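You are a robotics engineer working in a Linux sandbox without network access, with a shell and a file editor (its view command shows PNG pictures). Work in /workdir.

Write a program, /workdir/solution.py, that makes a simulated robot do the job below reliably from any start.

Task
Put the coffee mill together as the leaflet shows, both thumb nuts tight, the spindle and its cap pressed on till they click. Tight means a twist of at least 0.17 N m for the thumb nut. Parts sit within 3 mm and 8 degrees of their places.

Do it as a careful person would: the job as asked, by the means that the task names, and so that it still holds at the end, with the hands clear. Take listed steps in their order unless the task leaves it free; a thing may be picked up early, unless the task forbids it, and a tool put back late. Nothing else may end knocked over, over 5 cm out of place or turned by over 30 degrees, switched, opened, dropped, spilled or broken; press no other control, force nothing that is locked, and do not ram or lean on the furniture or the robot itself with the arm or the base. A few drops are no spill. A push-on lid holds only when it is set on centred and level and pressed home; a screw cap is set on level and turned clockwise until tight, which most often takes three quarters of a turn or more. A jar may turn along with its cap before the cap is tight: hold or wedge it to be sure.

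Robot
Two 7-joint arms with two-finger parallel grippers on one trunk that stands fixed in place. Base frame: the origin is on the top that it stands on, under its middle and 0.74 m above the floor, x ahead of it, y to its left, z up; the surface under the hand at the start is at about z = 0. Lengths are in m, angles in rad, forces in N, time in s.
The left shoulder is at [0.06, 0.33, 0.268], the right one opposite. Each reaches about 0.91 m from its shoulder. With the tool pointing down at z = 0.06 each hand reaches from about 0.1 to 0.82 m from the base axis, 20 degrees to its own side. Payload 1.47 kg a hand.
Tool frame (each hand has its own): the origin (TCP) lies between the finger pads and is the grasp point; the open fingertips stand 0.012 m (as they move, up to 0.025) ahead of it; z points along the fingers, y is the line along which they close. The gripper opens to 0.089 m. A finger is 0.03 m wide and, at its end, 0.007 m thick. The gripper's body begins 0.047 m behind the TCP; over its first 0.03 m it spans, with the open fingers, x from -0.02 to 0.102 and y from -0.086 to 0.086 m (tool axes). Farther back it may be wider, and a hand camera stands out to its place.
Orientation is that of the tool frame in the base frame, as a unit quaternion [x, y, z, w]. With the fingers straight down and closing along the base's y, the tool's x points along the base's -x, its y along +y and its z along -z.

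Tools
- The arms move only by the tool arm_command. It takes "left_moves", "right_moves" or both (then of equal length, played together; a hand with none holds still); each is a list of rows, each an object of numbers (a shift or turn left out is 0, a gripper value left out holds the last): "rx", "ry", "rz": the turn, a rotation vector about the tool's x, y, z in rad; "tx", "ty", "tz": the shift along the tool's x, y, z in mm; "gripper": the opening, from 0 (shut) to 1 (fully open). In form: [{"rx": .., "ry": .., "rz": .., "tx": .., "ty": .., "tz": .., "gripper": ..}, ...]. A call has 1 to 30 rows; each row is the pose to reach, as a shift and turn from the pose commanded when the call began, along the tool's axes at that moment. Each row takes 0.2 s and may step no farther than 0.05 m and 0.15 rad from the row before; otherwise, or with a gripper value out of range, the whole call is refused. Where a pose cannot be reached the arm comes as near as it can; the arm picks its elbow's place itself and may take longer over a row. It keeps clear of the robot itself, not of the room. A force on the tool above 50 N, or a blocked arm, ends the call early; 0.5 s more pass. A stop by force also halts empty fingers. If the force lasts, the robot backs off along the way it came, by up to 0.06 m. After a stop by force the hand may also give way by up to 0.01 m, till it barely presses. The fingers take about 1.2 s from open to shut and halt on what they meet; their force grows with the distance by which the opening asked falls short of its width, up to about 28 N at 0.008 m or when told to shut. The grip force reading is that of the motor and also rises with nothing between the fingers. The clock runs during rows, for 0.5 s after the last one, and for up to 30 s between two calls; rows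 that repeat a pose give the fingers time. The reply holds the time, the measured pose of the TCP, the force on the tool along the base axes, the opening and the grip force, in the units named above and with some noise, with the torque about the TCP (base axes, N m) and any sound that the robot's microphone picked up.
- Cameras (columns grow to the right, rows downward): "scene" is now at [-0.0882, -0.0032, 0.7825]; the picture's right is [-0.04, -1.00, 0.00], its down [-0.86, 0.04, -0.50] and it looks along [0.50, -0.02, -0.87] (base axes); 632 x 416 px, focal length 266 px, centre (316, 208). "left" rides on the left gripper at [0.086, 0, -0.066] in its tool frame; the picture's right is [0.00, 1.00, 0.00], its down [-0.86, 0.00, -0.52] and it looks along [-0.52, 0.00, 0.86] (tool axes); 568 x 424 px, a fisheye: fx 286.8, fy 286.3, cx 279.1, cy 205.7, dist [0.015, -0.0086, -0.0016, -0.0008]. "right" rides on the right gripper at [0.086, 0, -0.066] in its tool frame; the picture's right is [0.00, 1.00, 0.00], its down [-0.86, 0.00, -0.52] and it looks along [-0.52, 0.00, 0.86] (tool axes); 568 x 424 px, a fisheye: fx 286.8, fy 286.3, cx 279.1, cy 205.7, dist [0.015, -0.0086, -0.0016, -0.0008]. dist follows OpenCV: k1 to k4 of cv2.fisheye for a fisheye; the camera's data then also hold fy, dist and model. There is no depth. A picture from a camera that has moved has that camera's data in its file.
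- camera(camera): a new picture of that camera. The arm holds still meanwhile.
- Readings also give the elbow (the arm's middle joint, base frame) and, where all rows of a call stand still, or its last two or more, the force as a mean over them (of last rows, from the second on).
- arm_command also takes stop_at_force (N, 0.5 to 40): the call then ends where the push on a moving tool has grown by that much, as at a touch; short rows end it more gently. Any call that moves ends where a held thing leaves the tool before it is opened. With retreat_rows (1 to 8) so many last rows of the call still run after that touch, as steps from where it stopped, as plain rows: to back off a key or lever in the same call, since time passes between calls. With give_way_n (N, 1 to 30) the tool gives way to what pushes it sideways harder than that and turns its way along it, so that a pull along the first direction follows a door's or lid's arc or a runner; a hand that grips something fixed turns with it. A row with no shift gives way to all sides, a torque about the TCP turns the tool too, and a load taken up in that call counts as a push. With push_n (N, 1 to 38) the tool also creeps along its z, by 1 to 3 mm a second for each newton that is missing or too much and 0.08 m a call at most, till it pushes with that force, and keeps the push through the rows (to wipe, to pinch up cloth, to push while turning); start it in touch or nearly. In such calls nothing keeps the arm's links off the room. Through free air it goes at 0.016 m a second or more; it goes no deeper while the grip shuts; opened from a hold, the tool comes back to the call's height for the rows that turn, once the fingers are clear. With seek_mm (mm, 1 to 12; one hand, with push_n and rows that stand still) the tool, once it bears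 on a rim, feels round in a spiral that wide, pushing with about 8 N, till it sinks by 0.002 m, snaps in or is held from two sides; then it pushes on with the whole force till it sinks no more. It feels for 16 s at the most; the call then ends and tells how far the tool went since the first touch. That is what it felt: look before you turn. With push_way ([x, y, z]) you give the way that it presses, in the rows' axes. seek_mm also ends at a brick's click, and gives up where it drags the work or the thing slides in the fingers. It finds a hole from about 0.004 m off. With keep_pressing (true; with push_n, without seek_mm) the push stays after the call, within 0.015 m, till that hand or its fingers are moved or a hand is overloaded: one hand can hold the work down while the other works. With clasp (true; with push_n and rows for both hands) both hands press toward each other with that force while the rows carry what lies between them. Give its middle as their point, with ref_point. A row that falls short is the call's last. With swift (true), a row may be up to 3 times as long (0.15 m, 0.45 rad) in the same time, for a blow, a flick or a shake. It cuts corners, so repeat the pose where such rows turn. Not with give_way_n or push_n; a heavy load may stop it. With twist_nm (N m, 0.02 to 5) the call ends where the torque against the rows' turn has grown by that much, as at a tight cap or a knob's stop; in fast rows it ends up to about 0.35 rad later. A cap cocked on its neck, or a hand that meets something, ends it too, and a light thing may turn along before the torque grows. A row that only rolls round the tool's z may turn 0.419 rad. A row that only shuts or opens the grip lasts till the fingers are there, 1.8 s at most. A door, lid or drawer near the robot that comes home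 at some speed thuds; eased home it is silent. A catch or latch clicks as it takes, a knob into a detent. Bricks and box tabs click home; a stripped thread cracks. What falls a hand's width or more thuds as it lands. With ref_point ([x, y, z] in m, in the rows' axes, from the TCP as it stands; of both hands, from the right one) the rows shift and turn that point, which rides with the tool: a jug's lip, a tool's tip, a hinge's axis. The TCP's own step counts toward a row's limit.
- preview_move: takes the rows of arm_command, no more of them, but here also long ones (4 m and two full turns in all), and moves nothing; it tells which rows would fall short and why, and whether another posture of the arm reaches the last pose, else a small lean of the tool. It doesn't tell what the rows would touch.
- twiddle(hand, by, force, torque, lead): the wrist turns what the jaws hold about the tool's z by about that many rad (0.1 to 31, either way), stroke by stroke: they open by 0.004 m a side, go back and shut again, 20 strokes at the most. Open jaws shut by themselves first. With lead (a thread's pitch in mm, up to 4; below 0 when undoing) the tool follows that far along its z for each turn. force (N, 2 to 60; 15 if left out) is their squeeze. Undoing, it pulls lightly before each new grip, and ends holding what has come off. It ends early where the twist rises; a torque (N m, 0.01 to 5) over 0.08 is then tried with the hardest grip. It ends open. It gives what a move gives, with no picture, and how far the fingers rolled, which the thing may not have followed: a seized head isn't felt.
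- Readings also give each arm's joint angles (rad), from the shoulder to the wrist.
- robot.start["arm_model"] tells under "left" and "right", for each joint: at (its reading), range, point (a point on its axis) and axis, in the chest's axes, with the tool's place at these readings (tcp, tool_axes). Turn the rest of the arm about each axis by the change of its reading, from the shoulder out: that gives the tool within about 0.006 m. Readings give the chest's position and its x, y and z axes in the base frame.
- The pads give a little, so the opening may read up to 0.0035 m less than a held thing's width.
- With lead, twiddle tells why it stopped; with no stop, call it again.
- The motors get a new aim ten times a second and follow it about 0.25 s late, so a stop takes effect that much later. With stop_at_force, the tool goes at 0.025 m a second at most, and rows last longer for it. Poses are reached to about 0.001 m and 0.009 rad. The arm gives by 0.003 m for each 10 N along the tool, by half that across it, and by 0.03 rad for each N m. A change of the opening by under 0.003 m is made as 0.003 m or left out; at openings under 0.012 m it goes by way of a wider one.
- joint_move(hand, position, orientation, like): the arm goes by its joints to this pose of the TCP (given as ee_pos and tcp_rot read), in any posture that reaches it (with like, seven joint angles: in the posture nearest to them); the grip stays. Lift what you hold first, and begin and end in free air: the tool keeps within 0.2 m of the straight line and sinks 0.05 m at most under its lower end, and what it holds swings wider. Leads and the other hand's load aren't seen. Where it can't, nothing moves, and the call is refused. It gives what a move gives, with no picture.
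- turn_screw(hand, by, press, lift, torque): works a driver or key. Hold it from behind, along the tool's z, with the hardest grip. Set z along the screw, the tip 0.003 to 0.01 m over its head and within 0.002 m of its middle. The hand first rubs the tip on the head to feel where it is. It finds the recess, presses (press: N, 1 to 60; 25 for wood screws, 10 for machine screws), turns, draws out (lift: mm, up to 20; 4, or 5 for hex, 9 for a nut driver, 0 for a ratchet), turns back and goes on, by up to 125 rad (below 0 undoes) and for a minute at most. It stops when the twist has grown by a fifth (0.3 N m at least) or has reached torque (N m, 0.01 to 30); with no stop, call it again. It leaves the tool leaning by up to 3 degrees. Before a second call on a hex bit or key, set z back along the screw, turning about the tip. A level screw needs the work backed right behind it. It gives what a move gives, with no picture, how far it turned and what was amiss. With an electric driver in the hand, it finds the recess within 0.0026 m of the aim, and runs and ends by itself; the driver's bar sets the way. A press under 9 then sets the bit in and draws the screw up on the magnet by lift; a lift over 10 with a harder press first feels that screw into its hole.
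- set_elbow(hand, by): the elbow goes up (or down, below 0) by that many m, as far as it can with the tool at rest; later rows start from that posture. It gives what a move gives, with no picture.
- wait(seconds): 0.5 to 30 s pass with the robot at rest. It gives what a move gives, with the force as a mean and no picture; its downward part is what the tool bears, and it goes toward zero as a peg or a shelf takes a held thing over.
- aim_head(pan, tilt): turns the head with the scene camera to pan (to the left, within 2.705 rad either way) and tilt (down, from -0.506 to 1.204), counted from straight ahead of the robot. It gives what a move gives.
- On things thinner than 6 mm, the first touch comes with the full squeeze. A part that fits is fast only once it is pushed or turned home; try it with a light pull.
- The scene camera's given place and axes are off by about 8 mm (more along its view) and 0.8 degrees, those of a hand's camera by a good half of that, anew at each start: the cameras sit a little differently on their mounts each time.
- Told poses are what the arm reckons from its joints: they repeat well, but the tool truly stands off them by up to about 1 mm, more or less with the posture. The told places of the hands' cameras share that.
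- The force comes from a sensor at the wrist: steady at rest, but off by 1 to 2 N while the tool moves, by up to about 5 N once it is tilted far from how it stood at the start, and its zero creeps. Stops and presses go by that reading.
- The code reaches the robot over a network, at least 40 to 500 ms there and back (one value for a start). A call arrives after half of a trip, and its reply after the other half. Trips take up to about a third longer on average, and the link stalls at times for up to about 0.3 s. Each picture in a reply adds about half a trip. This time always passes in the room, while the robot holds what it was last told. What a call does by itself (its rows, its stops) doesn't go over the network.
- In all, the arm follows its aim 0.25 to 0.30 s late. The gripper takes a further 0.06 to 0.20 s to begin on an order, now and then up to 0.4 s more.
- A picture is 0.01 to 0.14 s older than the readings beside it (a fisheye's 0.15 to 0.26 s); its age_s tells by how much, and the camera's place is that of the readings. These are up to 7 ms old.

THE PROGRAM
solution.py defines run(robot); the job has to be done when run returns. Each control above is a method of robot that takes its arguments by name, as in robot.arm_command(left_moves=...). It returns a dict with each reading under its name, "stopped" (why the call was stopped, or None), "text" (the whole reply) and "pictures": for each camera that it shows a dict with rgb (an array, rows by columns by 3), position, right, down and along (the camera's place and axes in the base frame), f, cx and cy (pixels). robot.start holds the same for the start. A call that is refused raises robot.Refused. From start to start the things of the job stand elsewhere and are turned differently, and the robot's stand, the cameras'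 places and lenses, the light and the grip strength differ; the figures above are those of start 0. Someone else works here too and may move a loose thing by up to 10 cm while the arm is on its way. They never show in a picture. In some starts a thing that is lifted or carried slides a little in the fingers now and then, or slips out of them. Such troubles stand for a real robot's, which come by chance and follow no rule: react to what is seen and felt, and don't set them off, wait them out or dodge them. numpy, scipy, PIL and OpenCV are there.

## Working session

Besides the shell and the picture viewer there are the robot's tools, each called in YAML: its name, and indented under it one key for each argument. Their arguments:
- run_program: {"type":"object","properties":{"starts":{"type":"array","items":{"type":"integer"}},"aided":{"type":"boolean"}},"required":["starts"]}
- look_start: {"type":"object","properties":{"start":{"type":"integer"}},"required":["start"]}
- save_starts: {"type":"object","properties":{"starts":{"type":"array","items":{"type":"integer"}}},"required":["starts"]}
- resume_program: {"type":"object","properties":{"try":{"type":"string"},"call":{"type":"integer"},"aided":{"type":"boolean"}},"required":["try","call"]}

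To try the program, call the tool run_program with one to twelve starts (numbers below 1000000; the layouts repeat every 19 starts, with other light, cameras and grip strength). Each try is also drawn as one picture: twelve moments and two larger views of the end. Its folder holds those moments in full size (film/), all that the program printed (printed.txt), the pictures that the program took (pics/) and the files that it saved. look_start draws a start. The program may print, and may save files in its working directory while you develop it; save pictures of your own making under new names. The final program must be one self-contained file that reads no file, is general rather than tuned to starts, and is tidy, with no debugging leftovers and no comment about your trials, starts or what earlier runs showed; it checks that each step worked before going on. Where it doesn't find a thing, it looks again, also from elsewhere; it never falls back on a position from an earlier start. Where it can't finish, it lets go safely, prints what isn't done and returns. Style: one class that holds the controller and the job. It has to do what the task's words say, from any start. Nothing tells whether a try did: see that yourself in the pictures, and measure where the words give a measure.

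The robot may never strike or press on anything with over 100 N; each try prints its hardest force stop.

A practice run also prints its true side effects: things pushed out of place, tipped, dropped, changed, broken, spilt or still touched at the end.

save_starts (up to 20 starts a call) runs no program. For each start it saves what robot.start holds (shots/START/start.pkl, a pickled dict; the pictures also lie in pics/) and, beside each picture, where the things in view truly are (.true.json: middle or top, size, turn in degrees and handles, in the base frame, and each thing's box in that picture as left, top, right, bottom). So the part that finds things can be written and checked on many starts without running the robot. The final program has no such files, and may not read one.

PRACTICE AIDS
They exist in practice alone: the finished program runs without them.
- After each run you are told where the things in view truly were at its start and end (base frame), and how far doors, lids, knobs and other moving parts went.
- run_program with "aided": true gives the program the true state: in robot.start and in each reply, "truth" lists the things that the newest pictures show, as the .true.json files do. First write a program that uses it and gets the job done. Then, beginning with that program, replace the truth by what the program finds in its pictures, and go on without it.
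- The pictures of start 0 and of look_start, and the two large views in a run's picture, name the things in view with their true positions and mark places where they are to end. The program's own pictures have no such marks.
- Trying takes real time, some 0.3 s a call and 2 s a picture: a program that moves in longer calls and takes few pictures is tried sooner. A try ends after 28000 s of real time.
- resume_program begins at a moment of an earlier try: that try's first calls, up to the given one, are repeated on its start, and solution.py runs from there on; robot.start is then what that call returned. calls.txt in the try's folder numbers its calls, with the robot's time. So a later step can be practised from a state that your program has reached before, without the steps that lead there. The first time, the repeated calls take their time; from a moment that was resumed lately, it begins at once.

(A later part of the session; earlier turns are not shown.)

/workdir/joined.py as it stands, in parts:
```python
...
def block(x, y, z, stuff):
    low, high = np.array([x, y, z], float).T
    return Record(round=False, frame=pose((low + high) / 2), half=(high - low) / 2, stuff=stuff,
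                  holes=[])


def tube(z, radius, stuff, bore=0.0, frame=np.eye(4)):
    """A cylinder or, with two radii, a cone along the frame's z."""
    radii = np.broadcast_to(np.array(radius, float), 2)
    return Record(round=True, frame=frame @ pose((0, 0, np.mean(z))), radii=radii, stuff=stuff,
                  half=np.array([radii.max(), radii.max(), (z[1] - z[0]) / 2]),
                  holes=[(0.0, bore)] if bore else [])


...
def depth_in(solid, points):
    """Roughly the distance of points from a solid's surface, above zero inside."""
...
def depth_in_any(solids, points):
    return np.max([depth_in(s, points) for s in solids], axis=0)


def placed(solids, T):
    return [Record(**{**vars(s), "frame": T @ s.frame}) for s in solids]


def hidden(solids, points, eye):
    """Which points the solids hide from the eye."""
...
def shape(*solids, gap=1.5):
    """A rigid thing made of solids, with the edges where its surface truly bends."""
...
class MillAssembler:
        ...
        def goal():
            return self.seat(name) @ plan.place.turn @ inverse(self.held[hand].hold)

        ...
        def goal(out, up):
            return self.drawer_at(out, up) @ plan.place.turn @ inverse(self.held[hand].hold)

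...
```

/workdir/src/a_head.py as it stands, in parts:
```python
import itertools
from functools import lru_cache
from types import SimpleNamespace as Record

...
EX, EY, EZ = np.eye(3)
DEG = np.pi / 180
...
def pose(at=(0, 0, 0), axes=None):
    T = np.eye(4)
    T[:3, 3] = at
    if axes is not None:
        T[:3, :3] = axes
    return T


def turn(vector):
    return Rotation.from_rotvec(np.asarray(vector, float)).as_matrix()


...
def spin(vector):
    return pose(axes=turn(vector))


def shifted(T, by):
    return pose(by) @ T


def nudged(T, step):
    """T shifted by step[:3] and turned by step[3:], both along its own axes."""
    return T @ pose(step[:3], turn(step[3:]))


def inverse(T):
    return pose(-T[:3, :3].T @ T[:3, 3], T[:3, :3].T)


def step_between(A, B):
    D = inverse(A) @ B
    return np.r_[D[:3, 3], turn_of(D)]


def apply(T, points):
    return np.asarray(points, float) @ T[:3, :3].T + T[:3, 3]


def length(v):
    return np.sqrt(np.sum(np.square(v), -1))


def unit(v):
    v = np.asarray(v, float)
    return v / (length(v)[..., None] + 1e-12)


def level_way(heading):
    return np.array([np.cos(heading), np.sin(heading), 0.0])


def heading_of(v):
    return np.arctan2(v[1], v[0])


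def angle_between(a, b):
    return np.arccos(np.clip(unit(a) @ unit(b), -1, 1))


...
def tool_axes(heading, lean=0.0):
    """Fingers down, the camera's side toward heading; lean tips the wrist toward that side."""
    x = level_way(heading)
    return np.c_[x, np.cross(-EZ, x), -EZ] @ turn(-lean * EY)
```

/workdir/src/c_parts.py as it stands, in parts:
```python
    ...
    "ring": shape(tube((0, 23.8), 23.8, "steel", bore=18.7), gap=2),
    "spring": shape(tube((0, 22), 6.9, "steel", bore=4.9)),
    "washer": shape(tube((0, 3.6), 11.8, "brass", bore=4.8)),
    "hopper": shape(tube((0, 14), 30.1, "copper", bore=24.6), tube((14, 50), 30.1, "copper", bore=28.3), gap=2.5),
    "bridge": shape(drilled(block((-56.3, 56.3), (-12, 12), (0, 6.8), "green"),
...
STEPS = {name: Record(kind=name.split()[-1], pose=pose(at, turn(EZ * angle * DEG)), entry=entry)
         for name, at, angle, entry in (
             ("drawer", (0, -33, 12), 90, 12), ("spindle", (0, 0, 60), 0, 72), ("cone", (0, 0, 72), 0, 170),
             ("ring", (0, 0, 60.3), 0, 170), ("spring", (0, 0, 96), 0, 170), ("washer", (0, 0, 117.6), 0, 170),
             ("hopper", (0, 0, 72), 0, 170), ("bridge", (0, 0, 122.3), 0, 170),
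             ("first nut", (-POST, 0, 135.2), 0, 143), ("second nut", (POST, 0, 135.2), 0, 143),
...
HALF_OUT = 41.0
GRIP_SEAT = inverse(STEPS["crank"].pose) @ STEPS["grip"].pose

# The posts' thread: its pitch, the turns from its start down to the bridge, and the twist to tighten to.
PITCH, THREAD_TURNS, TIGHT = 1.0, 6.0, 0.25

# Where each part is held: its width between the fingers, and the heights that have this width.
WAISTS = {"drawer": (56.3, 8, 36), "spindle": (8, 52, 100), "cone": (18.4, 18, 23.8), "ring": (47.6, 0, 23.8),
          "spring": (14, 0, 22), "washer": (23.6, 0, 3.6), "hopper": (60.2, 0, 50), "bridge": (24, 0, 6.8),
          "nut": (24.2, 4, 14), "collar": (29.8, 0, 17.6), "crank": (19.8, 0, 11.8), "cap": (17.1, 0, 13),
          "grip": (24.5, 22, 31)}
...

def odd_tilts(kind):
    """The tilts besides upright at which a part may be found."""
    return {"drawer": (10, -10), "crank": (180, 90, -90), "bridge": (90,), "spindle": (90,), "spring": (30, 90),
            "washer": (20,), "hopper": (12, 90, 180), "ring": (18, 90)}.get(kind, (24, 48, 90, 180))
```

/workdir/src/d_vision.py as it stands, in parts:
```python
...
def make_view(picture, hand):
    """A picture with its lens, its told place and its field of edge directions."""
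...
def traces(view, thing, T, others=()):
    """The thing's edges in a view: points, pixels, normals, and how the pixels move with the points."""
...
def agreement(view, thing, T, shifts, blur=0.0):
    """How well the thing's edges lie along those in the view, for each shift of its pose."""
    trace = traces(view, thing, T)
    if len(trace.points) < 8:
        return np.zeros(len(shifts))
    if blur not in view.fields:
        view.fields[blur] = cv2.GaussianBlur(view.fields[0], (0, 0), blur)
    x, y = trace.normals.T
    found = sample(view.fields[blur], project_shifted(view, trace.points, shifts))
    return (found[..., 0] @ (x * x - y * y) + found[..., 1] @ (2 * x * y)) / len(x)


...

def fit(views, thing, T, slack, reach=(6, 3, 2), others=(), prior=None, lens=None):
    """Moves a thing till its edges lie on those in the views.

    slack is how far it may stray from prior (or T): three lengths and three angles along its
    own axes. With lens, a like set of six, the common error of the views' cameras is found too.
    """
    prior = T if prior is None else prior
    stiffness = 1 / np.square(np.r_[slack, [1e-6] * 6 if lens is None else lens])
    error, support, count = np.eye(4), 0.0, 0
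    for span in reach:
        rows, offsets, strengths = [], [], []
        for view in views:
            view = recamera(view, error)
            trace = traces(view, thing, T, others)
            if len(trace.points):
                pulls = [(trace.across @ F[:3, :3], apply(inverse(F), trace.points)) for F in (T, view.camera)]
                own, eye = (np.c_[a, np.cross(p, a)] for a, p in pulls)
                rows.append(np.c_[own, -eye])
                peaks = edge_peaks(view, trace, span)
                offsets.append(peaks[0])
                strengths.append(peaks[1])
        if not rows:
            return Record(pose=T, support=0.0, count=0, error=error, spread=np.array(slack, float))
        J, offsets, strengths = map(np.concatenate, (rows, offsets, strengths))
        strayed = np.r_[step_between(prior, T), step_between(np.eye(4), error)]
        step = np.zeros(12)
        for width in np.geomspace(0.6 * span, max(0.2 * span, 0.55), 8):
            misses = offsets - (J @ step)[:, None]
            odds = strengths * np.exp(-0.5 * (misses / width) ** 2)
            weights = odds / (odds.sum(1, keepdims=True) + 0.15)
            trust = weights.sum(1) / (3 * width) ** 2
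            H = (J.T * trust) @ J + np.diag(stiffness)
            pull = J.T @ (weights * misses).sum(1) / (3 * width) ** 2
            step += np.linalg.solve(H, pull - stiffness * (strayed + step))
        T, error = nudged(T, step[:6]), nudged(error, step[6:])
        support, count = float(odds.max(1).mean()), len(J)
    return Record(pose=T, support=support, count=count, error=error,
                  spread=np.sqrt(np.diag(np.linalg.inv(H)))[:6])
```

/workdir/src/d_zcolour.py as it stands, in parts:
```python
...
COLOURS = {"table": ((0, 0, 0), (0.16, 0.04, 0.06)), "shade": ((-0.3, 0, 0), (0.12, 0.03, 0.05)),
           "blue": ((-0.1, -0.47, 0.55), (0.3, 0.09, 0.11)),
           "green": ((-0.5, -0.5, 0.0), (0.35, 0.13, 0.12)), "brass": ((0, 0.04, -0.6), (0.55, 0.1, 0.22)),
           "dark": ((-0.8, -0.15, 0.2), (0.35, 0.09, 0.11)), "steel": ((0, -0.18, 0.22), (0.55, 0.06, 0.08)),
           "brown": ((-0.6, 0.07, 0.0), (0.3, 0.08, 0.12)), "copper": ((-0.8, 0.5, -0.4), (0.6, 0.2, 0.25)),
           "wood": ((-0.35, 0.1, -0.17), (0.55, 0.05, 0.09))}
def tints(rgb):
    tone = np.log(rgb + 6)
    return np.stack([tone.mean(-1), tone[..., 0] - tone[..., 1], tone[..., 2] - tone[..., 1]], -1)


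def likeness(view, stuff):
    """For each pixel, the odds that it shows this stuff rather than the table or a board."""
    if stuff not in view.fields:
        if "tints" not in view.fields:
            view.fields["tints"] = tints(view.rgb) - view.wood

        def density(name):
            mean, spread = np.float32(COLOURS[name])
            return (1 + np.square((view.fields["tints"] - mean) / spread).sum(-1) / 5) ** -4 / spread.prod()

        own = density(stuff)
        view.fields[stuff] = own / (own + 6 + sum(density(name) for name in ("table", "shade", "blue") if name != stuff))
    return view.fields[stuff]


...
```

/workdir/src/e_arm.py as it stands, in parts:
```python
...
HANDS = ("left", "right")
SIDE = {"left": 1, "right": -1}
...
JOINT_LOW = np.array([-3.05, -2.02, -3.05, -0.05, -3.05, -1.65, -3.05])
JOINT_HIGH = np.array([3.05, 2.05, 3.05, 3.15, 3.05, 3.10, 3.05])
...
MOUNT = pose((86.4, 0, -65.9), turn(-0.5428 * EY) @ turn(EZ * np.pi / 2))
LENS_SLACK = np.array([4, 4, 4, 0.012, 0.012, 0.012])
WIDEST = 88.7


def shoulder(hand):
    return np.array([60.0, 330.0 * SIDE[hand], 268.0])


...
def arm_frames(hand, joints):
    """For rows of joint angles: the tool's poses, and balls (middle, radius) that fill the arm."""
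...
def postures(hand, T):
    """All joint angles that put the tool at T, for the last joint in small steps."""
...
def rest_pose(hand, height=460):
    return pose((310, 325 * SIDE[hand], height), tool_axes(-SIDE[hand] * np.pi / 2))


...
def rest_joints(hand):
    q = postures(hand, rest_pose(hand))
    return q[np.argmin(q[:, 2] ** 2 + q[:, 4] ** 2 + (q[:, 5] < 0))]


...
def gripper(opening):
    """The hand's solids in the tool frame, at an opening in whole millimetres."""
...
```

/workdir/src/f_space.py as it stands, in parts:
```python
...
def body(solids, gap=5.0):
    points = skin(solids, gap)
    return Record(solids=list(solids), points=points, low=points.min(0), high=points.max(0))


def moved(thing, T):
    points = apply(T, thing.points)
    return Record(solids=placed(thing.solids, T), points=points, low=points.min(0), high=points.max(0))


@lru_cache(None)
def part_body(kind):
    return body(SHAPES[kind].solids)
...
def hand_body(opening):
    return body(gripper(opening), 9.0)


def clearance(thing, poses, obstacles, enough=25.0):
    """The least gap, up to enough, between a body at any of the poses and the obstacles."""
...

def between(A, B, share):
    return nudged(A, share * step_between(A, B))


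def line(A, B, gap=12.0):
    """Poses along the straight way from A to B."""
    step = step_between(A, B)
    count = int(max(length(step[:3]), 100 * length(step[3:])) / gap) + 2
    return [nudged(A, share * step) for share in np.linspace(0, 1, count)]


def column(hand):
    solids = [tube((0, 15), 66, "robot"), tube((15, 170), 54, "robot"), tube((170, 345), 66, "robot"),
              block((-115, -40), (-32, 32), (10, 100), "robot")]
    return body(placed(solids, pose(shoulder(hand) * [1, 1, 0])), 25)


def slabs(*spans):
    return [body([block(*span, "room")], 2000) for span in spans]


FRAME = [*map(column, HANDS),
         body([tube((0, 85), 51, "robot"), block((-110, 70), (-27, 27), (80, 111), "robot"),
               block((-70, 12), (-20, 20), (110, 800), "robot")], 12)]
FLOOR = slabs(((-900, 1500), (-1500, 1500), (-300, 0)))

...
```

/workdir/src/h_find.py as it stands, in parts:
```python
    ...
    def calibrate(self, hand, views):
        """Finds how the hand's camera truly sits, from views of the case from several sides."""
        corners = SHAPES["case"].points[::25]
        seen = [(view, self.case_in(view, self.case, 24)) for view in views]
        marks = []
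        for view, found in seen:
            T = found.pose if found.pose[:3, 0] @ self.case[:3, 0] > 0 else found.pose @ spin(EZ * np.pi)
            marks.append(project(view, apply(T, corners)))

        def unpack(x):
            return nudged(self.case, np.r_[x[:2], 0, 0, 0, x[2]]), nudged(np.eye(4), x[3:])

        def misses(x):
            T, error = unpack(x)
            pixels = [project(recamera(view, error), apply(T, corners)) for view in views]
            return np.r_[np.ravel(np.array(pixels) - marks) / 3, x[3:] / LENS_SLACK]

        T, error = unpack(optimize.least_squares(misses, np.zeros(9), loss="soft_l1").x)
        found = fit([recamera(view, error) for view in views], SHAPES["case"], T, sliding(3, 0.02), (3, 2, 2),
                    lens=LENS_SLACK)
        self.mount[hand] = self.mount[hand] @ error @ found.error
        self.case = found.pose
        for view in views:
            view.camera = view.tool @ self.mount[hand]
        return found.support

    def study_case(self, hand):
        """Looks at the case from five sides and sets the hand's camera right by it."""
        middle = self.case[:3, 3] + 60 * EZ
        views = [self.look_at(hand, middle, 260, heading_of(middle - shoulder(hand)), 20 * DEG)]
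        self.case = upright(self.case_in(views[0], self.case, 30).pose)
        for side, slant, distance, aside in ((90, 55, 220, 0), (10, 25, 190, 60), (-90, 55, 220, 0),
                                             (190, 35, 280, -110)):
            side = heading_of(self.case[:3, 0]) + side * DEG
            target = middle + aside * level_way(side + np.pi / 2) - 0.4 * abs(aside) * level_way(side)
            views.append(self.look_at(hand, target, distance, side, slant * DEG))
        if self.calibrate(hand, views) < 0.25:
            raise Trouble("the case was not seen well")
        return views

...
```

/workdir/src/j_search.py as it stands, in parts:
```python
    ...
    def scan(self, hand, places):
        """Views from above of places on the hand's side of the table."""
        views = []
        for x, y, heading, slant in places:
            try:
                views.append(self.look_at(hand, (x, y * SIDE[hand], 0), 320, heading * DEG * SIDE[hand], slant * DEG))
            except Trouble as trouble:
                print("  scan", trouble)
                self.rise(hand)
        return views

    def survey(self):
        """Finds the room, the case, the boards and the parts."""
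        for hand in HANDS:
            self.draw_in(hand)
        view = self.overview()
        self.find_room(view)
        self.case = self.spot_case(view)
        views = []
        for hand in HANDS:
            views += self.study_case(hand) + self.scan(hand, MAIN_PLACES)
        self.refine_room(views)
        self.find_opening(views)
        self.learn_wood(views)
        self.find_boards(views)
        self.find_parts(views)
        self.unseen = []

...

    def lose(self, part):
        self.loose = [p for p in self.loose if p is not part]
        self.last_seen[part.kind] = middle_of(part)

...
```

```bash
cd /workdir && cp -r src src_bak1 && python3 - <<'E'
import re
def sub(f,a,b,n=1):
    s=open(f).read(); assert s.count(a)>=1,(f,a); 
    if n==1: assert s.count(a)==1,(f,a,s.count(a))
    open(f,'w').write(s.replace(a,b))
f='src/c_parts.py'
sub(f,'"spring": shape(tube((0, 22), 6.9, "steel", bore=4.9)),','"spring": shape(tube((0, 21.2), 6.9, "steel", bore=4.9)),')
sub(f,'tube((14, 50), 30.1, "copper", bore=28.3), gap=2.5),','tube((14, 50.4), 30.1, "copper", bore=28.3),\n                    gap=2.5),')
sub(f,'''GRIP_SEAT = inverse(STEPS["crank"].pose) @ STEPS["grip"].pose
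''','''GRIP_SEAT = inverse(STEPS["crank"].pose) @ STEPS["grip"].pose
HUB = pose(5.9 * EZ)

# The crank's hub has play on the spindle, so its arm hangs by these angles: bare, and under the cap.
BARE_DROOP, CAPPED_DROOP = 5.5 * DEG, 2.4 * DEG
''')
sub(f,'''def odd_tilts(kind):''','''def hanging_crank(heading, droop):
    """The crank's pose on the case, with the rim of its hub on the collar."""
    return STEPS["crank"].pose @ pose(9.9 * droop * EZ) @ HUB @ spin(heading * EZ) @ spin(droop * EY) @ inverse(HUB)


def odd_tilts(kind):''')
f='src/d_vision.py'
sub(f,'''    if blur not in view.fields:
''','''    blur = round(2 * blur) / 2
    if blur not in view.fields:
''')
sub(f,'''def fit(views, thing, T, slack, reach=(6, 3, 2), others=(), prior=None, lens=None):
    """Moves a thing till its edges lie on those in the views.

    slack is how far it may stray from prior (or T): three lengths and three angles along its
    own axes. With lens, a like set of six, the common error of the views' cameras is found too.
    """
    prior = T if prior is None else prior
''','''def fit(views, thing, T, slack, reach=(6, 3, 2), others=(), pivot=np.eye(4), lens=None):
    """Moves a thing till its edges lie on those in the views.

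    slack is how far it may stray from T: three lengths and three angles along the axes of pivot, a
    frame in the thing. With lens, a like set of six, the common error of the cameras is found too.
    """
    T = prior = T @ pivot
''')
sub(f,'trace = traces(view, thing, T, others)\n            if len','trace = traces(view, thing, T @ inverse(pivot), others)\n            if len')
sub(f,'return Record(pose=T, support=0.0, count=0, error=error, spread=np.array(slack, float))','break')
sub(f,'''    return Record(pose=T, support=support, count=count, error=error,
                  spread=np.sqrt(np.diag(np.linalg.inv(H)))[:6])''','''    return Record(pose=T @ inverse(pivot), support=support, count=count, error=error)''')
f='src/d_zcolour.py'
sub(f,'''        if "tints" not in view.fields:
            view.fields["tints"] = tints(view.rgb) - view.wood

        def density(name):
            mean, spread = np.float32(COLOURS[name])
            return (1 + np.square((view.fields["tints"] - mean) / spread).sum(-1) / 5) ** -4 / spread.prod()

        own = density(stuff)
        view.fields[stuff] = own / (own + 6 + sum(density(name) for name in ("table", "shade", "blue") if name != stuff))
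''','''        tint = tints(view.rgb) - view.wood

        def density(name):
            mean, spread = np.float32(COLOURS[name])
            return (1 + np.square((tint - mean) / spread) @ np.float32([0.2] * 3)) ** -4 / spread.prod()

        own, rivals = density(stuff), [name for name in ("table", "shade", "blue") if name != stuff]
        view.fields[stuff] = own / (own + 6 + sum(map(density, rivals)))
''')
f='src/e_arm.py'
sub(f,'WIDEST = 88.7\n','WIDEST = 88.7\n\n# The case\'s rounded edges make it seem farther from a camera than it is, by this much.\nROUNDING = pose((0, -0.3, 1.0))\n')
f='src/h_find.py'
sub(f,'self.mount[hand] @ error @ found.error','self.mount[hand] @ error @ found.error @ ROUNDING')
f='src/f_space.py'
sub(f,'''def column(hand):
    solids = [tube((0, 15), 66, "robot"), tube((15, 170), 54, "robot"), tube((170, 345), 66, "robot"),
              block((-115, -40), (-32, 32), (10, 100), "robot")]
    return body(placed(solids, pose(shoulder(hand) * [1, 1, 0])), 25)
''','''def column(hand, margin=0):
    """An arm's foot and shoulder, with a margin round them."""
    solids = [tube((0, 15), 66, "robot"), tube((15, 170), 54 + 1.2 * margin, "robot"),
              tube((170, 345 + margin), 66 + margin, "robot"), block((-115, -40), (-32, 32), (10, 100), "robot")]
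    return body(placed(solids, pose(shoulder(hand) * [1, 1, 0])), 25)


def other_hand(hand):
    return HANDS[1 - HANDS.index(hand)]
''')
sub(f,'''FRAME = [*map(column, HANDS),
         body([tube((0, 85), 51, "robot"), block((-110, 70), (-27, 27), (80, 111), "robot"),
               block((-70, 12), (-20, 20), (110, 800), "robot")], 12)]
''','''MAST = body([tube((0, 85), 51, "robot"), block((-110, 70), (-27, 27), (80, 111), "robot"),
             block((-70, 12), (-20, 20), (110, 800), "robot")], 12)
FRAME = [*map(column, HANDS), MAST]

# The robot keeps each arm a little off its own column and well off the other's.
KEEP_OFF = {hand: [column(hand, 8), column(other_hand(hand), 45), MAST] for hand in HANDS}
''')
E
cat > src/g_motion.py <<'E'
class Trouble(Exception):
    """A step did not go as it should."""


class NoWay(Trouble):
    """The arm cannot get there."""


class MillAssembler:
    """Drives the robot and puts the coffee mill together."""

    def __init__(self, robot):
        self.robot = robot
        self.now = robot.start
        self.mount = dict.fromkeys(HANDS, MOUNT)
        self.wood = {}
        self.chance = np.random.default_rng(0)
        self.room = FLOOR
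        self.fixtures = []
        self.boards = []
        self.unseen = slabs(((-100, 900), (-900, 900), (0, 150)))
        self.barred = []
        self.case = None
        self.case_in_doubt = False
        self.loose = []
        self.last_seen = {}
        self.built = {}
        self.held = dict.fromkeys(HANDS)
        self.busy = HANDS[0]
        self.snapped = False

    # ------------------------------------------------------------ readings and plain moves

    def call(self, control, **arguments):
        """Uses a control, and heeds what was heard and whether a held part is still there."""
        try:
            reply = getattr(self.robot, control)(**arguments)
        except self.robot.Refused as refusal:
            raise NoWay(str(refusal)) from None
        if "left_ee_pos" not in reply:
            return reply
        self.now, heard = reply, str(reply.get("heard"))
        self.snapped |= "snap" in heard or "click" in heard
        if "pop" in heard:
            self.snapped = False
            for name in {"spindle", "cap"} & set(self.built):
                self.built[name].home = False
        for hand, part in self.held.items():
            if part and (self.opening(hand) < WAISTS[part.kind][0] - 5 or "left the tool" in str(reply["stopped"])):
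                self.held[hand] = None
                self.last_seen[part.kind] = self.tool(hand)[:3, 3]
                self.set_fingers(hand, WAISTS[part.kind][0] + 4)
                raise Trouble("the " + part.kind + " slipped out of the fingers")
        return reply

    def tool(self, hand):
        return pose(1000 * np.array(self.now[hand + "_ee_pos"]),
                    Rotation.from_quat(self.now[hand + "_tcp_rot"]).as_matrix())

    def joints(self, hand):
        return np.array(self.now[hand + "_joint angles"])

    def opening(self, hand):
        return 1000 * self.now[hand + "_opening"]

    def force(self, hand):
        return np.array(self.now[hand + "_ft_force"])

    def is_at(self, hand, goal, within=3.0):
        step = step_between(self.tool(hand), goal)
        return length(step[:3]) < within and length(step[3:]) < 0.03

    def follow(self, hand, poses, **options):
        """Moves through poses, one to a row where they are near enough; tells whether it got to the last."""
        way = [self.tool(hand)]
        for T in poses:
            step = step_between(way[-1], T)
            count = int(max(length(step[:3]) / 40, length(step[3:]) / 0.12)) + 1
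            way += [nudged(way[-1], step * (k + 1) / count) for k in range(count)]
        for first in range(1, len(way), 30):
            stretch = way[first:first + 30]
            rows = [dict(zip(("tx", "ty", "tz", "rx", "ry", "rz"), step_between(self.tool(hand), T).tolist()))
                    for T in stretch]
            reply = self.call("arm_command", **{hand + "_moves": rows}, **options)
            if reply["stopped"] or not self.is_at(hand, stretch[-1], 5):
                return False
        return True

    def glide(self, hand, goal, pace=35.0, **options):
        """Moves straight to goal by pace millimetres a row."""
        return self.follow(hand, line(self.tool(hand), goal, pace)[1:], **options)

    def lift(self, hand, by, pace=20.0, **options):
        return self.glide(hand, shifted(self.tool(hand), by * EZ), pace, **options)

    def set_fingers(self, hand, opening):
        self.call("arm_command", **{hand + "_moves": [{"gripper": float(np.clip(opening / WIDEST, 0, 1))}]})

    # ------------------------------------------------------------ ways through the room

    def mill(self, without=()):
        """The case and the parts on it, as obstacles."""
        if self.case is None:
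            return []
        return [moved(part_body("case"), self.case)] + [
            moved(part_body(part.kind), self.case @ part.pose)
            for name, part in self.built.items() if name not in without]

    def obstacles(self, hand, without=(), parked=True):
        """What a hand has to keep off, with the other arm at its rest or else where it now is."""
        other = other_hand(hand)
        tools, balls, radii = arm_frames(other, rest_joints(other) if parked else self.joints(other))
        balls = [*zip(balls[0], radii + 25), *((apply(tools[0], at), 75) for at in ((0, 0, -45), (50, 0, -95)))]
        arm = body([tube((-r, r), r, "robot", frame=pose(at)) for at, r in balls], 60)
        return [*self.room, *self.unseen, *self.fixtures, *KEEP_OFF[hand], *self.mill(), arm,
                *[moved(part_body(p.kind), p.pose) for p in self.loose if not any(p is w for w in without)]]

    def arm_is_clear(self, hand, joints, obstacles):
        """Which rows of joint angles keep the arm off the obstacles and off its own foot."""
        _, balls, radii = arm_frames(hand, joints)
        own = KEEP_OFF[hand][0]
        clear = np.all(depth_in_any(own.solids, balls[:, 4:]) < -radii[4:], 1)
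        low, high = balls.min((0, 1)) - 90, balls.max((0, 1)) + 90
        for o in obstacles:
            if o is not own and np.all(o.low < high) and np.all(o.high > low):
                clear &= np.all(depth_in_any(o.solids, balls) < -radii - 8, 1)
        return clear

    def is_barred(self, hand, T):
        """Whether the hand has lately failed to get to a pose like this."""
        return any(h == hand and length(step_between(B, T) / np.repeat([60, 0.4], 3)) < 1 for h, B in self.barred)

    def posture(self, hand, poses, obstacles):
        """The best joint angles at the first pose from which the arm can go on through the others.

        Gives them with their awkwardness, or None.
        """
        later = cost = None
        for T in poses[::-1]:
            q = [] if self.is_barred(hand, T) else postures(hand, T)
            q = q[self.arm_is_clear(hand, q, obstacles)] if len(q) else q
            if not len(q):
                return None
            tight = np.maximum(0, 0.45 - np.minimum(q - JOINT_LOW, JOINT_HIGH - q))
            own = 0.5 * q[:, 2] ** 2 + 0.25 * q[:, 4] ** 2 + 12 * (tight ** 2).sum(1) + 1.5 * (q[:, 5] < 0)
            own = own / len(poses)
            if later is not None:
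                change = length(q[:, None] - later)
                own += np.min(np.where(change < 1.3, 0.3 * change ** 2 + cost, np.inf), 1)
            later, cost = q, own
        best = np.argmin(cost + 0.02 * length(later - self.joints(hand)))
        return Record(joints=later[best], cost=cost[best]) if np.isfinite(cost[best]) else None

    def load(self, hand):
        """The hand and what it holds, as one body in the tool's frame."""
        own, part = hand_body(round(self.opening(hand))), self.held[hand]
        return joined(own, moved(part_body(part.kind), part.hold)) if part else own

    def swing_is_clear(self, hand, start, end, obstacles, gap=15):
        way = np.linspace(start, end, int(np.abs(end - start).max() / 0.08) + 3)
        return (self.arm_is_clear(hand, way[1:], obstacles).all()
                and clearance(self.load(hand), arm_frames(hand, way)[0], obstacles, gap) >= gap)

    def swing_to(self, hand, goal, joints):
        try:
            reply = self.call("joint_move", hand=hand, position=(goal[:3, 3] / 1000).tolist(),
                              orientation=Rotation.from_matrix(goal[:3, :3]).as_quat().tolist(),
                              like=joints.tolist())
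        except NoWay:
            return False
        if reply["stopped"]:
            raise Trouble("the arm met something on its way")
        return True

    def route(self, hand, start, end, obstacles, tries):
        """Joint angles to swing through from start to end: straight, or by a waypoint drawn by chance."""
        if not tries:
            return [end] if self.swing_is_clear(hand, start, end, obstacles) else None
        for spread in np.linspace(0.3, 1.5, tries):
            middle = start + self.chance.uniform(0.15, 0.85) * (end - start)
            T = arm_frames(hand, middle)[0][0]
            by = spread * self.chance.normal(size=4)
            via = postures(hand, pose(T[:3, 3] + [80 * by[0] + 30, 70 * by[1], 60 * abs(by[2])],
                                      turn(0.7 * by[3] * EZ) @ T[:3, :3]))
            via = via[self.arm_is_clear(hand, via, obstacles)] if len(via) else via
            if len(via):
                via = via[np.argmin(length(via - middle))]
                if (self.swing_is_clear(hand, via, end, obstacles)
                        and self.swing_is_clear(hand, start, via, obstacles)):
                    return [via, end]
        return None

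    def travel(self, hand, goal, then=()):
        """Takes the hand over everything to goal, in a posture that also suits the poses after it."""
        self.park(other_hand(hand))
        self.busy = hand
        if not (self.cross(hand, goal, then) or self.cross(hand, rest_pose(hand)) and self.cross(hand, goal, then)):
            self.barred.append((hand, goal))
            raise NoWay("no way for the arm")

    def cross(self, hand, goal, then=()):
        """Rises no more than it must, swings across and comes down."""
        obstacles, load = self.obstacles(hand, parked=False), self.load(hand)
        for tries, height in itertools.product((0, 14), (0, 100, 140, 180, 220, 260, 300, 350)):
            here, joints = self.tool(hand), self.joints(hand)
            end = way_out(load, goal, height, obstacles)
            start = None if end is None else way_out(load, here, height, obstacles)
            plan = start is not None and self.posture(hand, [*line(end, goal, 80)[:-1], goal, *then], obstacles)
            if not plan:
                continue
            risen = joints[None] if self.is_at(hand, start) else np.r_[postures(hand, start), [joints + 1]]
            stops = self.route(hand, risen[np.argmin(length(risen - joints))], plan.joints, obstacles, tries)
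            if not stops:
                continue
            if not self.is_at(hand, start):
                self.glide(hand, start)
                if not self.swing_is_clear(hand, self.joints(hand), stops[0], obstacles, 8):
                    continue
            if (all(self.swing_to(hand, arm_frames(hand, via)[0][0], via) for via in stops[:-1])
                    and self.swing_to(hand, end, plan.joints)):
                return self.is_at(hand, goal) or self.glide(hand, goal)
        return False

    def park(self, hand, height=460):
        rest = rest_pose(hand, height)
        if self.is_at(hand, rest, 10) or self.cross(hand, rest):
            return
        self.rise(hand)
        self.draw_in(hand)
        if not self.cross(hand, rest):
            raise NoWay("no way for the arm to its rest")

    def rise(self, hand):
        """Takes a hand straight up over the mill's height, as far as nothing is above it."""
        height = self.tool(hand)[2, 3]
        if height < 230:
            self.lift(hand, 230 - height, stop_at_force=15)

    def draw_in(self, hand):
        """Brings the hand straight toward its shoulder, away from whatever it stands near."""
        T = self.tool(hand)
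        out = (T[:3, 3] - shoulder(hand)) * [1, 1, 0]
        T[:3, 3] = shoulder(hand) * [1, 1, 0] + 250 * unit(out) + max(T[2, 3], 300) * EZ
        self.glide(hand, T)

    # ------------------------------------------------------------ taking pictures

    def look(self, hand):
        self.call("wait", seconds=0.5)
        view = make_view(self.call("camera", camera=hand)["pictures"][hand], hand)
        view.tool, view.wood = self.tool(hand), self.wood.get(hand)
        view.camera = view.tool @ self.mount[hand]
        view.blinds = placed(gripper(round(self.opening(hand))), view.tool)
        del view.blinds[1:5]
        return view

    def vantage(self, hand, target, distance, heading, slant, apart=(), subject=()):
        """A tool pose from which the camera sees target, as near as may be to the wished direction.

        heading is the side of the target on which the camera stands and slant its angle from
        straight above; apart lists directions that have been looked from already.
        """
        obstacles, load = self.obstacles(hand), self.load(hand)
        things = [*self.fixtures, *FRAME, *self.mill(),
                  *[moved(part_body(p.kind), p.pose) for p in self.loose if not any(p is s for s in subject)]]
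        screens = [s for thing in things for s in thing.solids if depth_in(s, target) < -12]
        options = []
        for turned, tipped, far in itertools.product(np.arange(-180, 180, 20) * DEG,
                                                     np.array([0, -15, 15, -30]) * DEG, (1, 1.2, 1.5, 2)):
            way = np.sin(slant + tipped) * level_way(heading + turned) + np.cos(slant + tipped) * EZ
            alike = sum(max(0, 0.7 - angle_between(way, other)) for other in apart)
            cost = 0.5 * abs(turned) + 2 * abs(tipped) + 3 * (far - 1) + 8 * alike
            options.append((cost, way * distance * far, tool_axes(heading + turned, slant + tipped - 31 * DEG)))
        best = None
        for cost, offset, axes in sorted(options, key=lambda o: o[0]):
            if best and cost > best[0]:
                break
            T = pose(target + offset - axes @ MOUNT[:3, 3], axes)
            if clearance(load, [T, shifted(T, 40 * EZ), shifted(T, 90 * EZ)], obstacles, 17) < 17:
                continue
            plan = self.posture(hand, [T], obstacles)
            if plan and not hidden(screens, target[None], target + offset)[0]:
                if best is None or cost + plan.cost < best[0]:
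                    best = cost + plan.cost, T
        return best and best[1]

    def look_at(self, hand, target, distance, heading, slant=31 * DEG, earlier=(), subject=()):
        """A view of a point, in a list that is empty if the hand gets to no place to look from."""
        target = np.asarray(target, float)
        apart = [view.camera[:3, 3] - target for view in earlier]
        for _ in range(3):
            T = self.vantage(hand, target, distance, heading, slant, apart, subject)
            if T is None:
                break
            with suppress(NoWay):
                self.travel(hand, T)
                return [self.look(hand)]
        return []
E
python3 - <<'E'
def sub(f,a,b):
    s=open(f).read(); assert s.count(a)==1,(f,a,s.count(a))
    open(f,'w').write(s.replace(a,b))
sub('/workdir/src/a_head.py','import itertools\n','import itertools\nfrom contextlib import suppress\n')
f='/workdir/src/f_space.py'
sub(f,'''@lru_cache(None)
def part_body''','''def joined(*things):
    points = np.concatenate([thing.points for thing in things])
    return Record(solids=[s for thing in things for s in thing.solids], points=points,
                  low=points.min(0), high=points.max(0))


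@lru_cache(None)
def part_body''')
sub(f,'''def between(A, B, share):
    return nudged(A, share * step_between(A, B))


''','')
sub(f,'''def column(hand, margin=0):''','''def way_out(load, T, height, obstacles):
    """A free pose, at this height or T's own, that a hand gets to straight from T; or None.

    Near the robot's own frame the way slants away from it.
    """
    feet = [(T[:3, 3] - foot) * [1, 1, 0] for foot in (*map(shoulder, HANDS), -20 * EX)]
    away = min(feet, key=length)
    for by in (0, 35, 80) if length(away) < 260 else (0,):
        free = shifted(T, max(0, height - T[2, 3]) * EZ + by * unit(away))
        if clearance(load, [free], obstacles, 16) >= 16:
            gap = clearance(load, line(T, free, 20)[1:], obstacles, 3)
            if gap >= 3 or gap > clearance(load, [T], obstacles, 3):
                return free
    return None


def column(hand, margin=0):''')
f='/workdir/src/h_find.py'
sub(f,'''        views = [self.look_at(hand, middle, 260, heading_of(middle - shoulder(hand)), 20 * DEG)]
        self.case''','''        views = self.look_at(hand, middle, 260, heading_of(middle - shoulder(hand)), 20 * DEG)
        if not views:
            raise Trouble("no place to look at the case from")
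        self.case''')
sub(f,'views.append(self.look_at(hand, target, distance, side, slant * DEG))','views += self.look_at(hand, target, distance, side, slant * DEG)')
f='/workdir/src/j_search.py'
s=open(f).read()
a=s.index('        views = []\n        for x, y, heading'); b=s.index('    def survey')
s=s[:a]+'''        return [view for x, y, heading, slant in places for view in self.look_at(
            hand, (x, y * SIDE[hand], 0), 320, heading * DEG * SIDE[hand], slant * DEG)]

'''+s[b:]
a=s.index('        views = []\n        for hand in sorted(HANDS, key=lambda h: length(shoulder(h) - point)'); b=s.index('    def lose')
s=s[:a]+'''        views = []
        for hand in sorted(HANDS, key=lambda h: length(shoulder(h) - point) + 400 * bool(self.held[h])):
            while len(views) < count:
                heading = heading_of(point - shoulder(hand)) + (-0.9, 0.9, 2.5)[len(views) % 3]
                more = self.look_at(hand, point, distance, heading, slant * DEG, views, subject)
                if not more:
                    break
                views += more
        return views

'''+s[b:]
open(f,'w').write(s)
E
```

```text
(no output)
```

```bash
cd /workdir; ls; wc -l src/*.py
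```

```text
__pycache__
camlib.py
dev.py
dev_full.py
devrun.py
dimfit.py
gfit.py
joined.py
layouts.pkl
lg.sh
lib.py
mklay.py
pics
runs
shots
solution.py
src
src_bak1
start0
sv.py
t_b2.py
t_bias.py
t_bias2.py
t_board.py
t_c.py
t_cal.py
t_cal2.py
t_case.py
t_col.py
t_cov.py
t_crank.py
t_det.py
t_dims.py
t_dims2.py
t_grip.py
t_h.py
t_h2.py
t_h3.py
t_ik.py
t_keep.py
t_leaf.py
t_map.py
t_mast.py
t_open.py
t_p.py
t_park.py
t_plan.py
t_r.py
t_rel.py
t_ring.py
t_scene.py
t_st.py
t_v.py
t_wall.py
t_why.py
t_why2.py
t_x.py
tl.py
v
   98 src/a_head.py
  120 src/b_shapes.py
  100 src/c_parts.py
  160 src/d_vision.py
   64 src/d_zcolour.py
  109 src/e_arm.py
  118 src/f_space.py
   31 src/f_zgrips.py
  298 src/g_motion.py
  123 src/h_find.py
  178 src/i_parts.py
   70 src/j_search.py
  143 src/k_handle.py
  356 src/l_work.py
 1968 total
```

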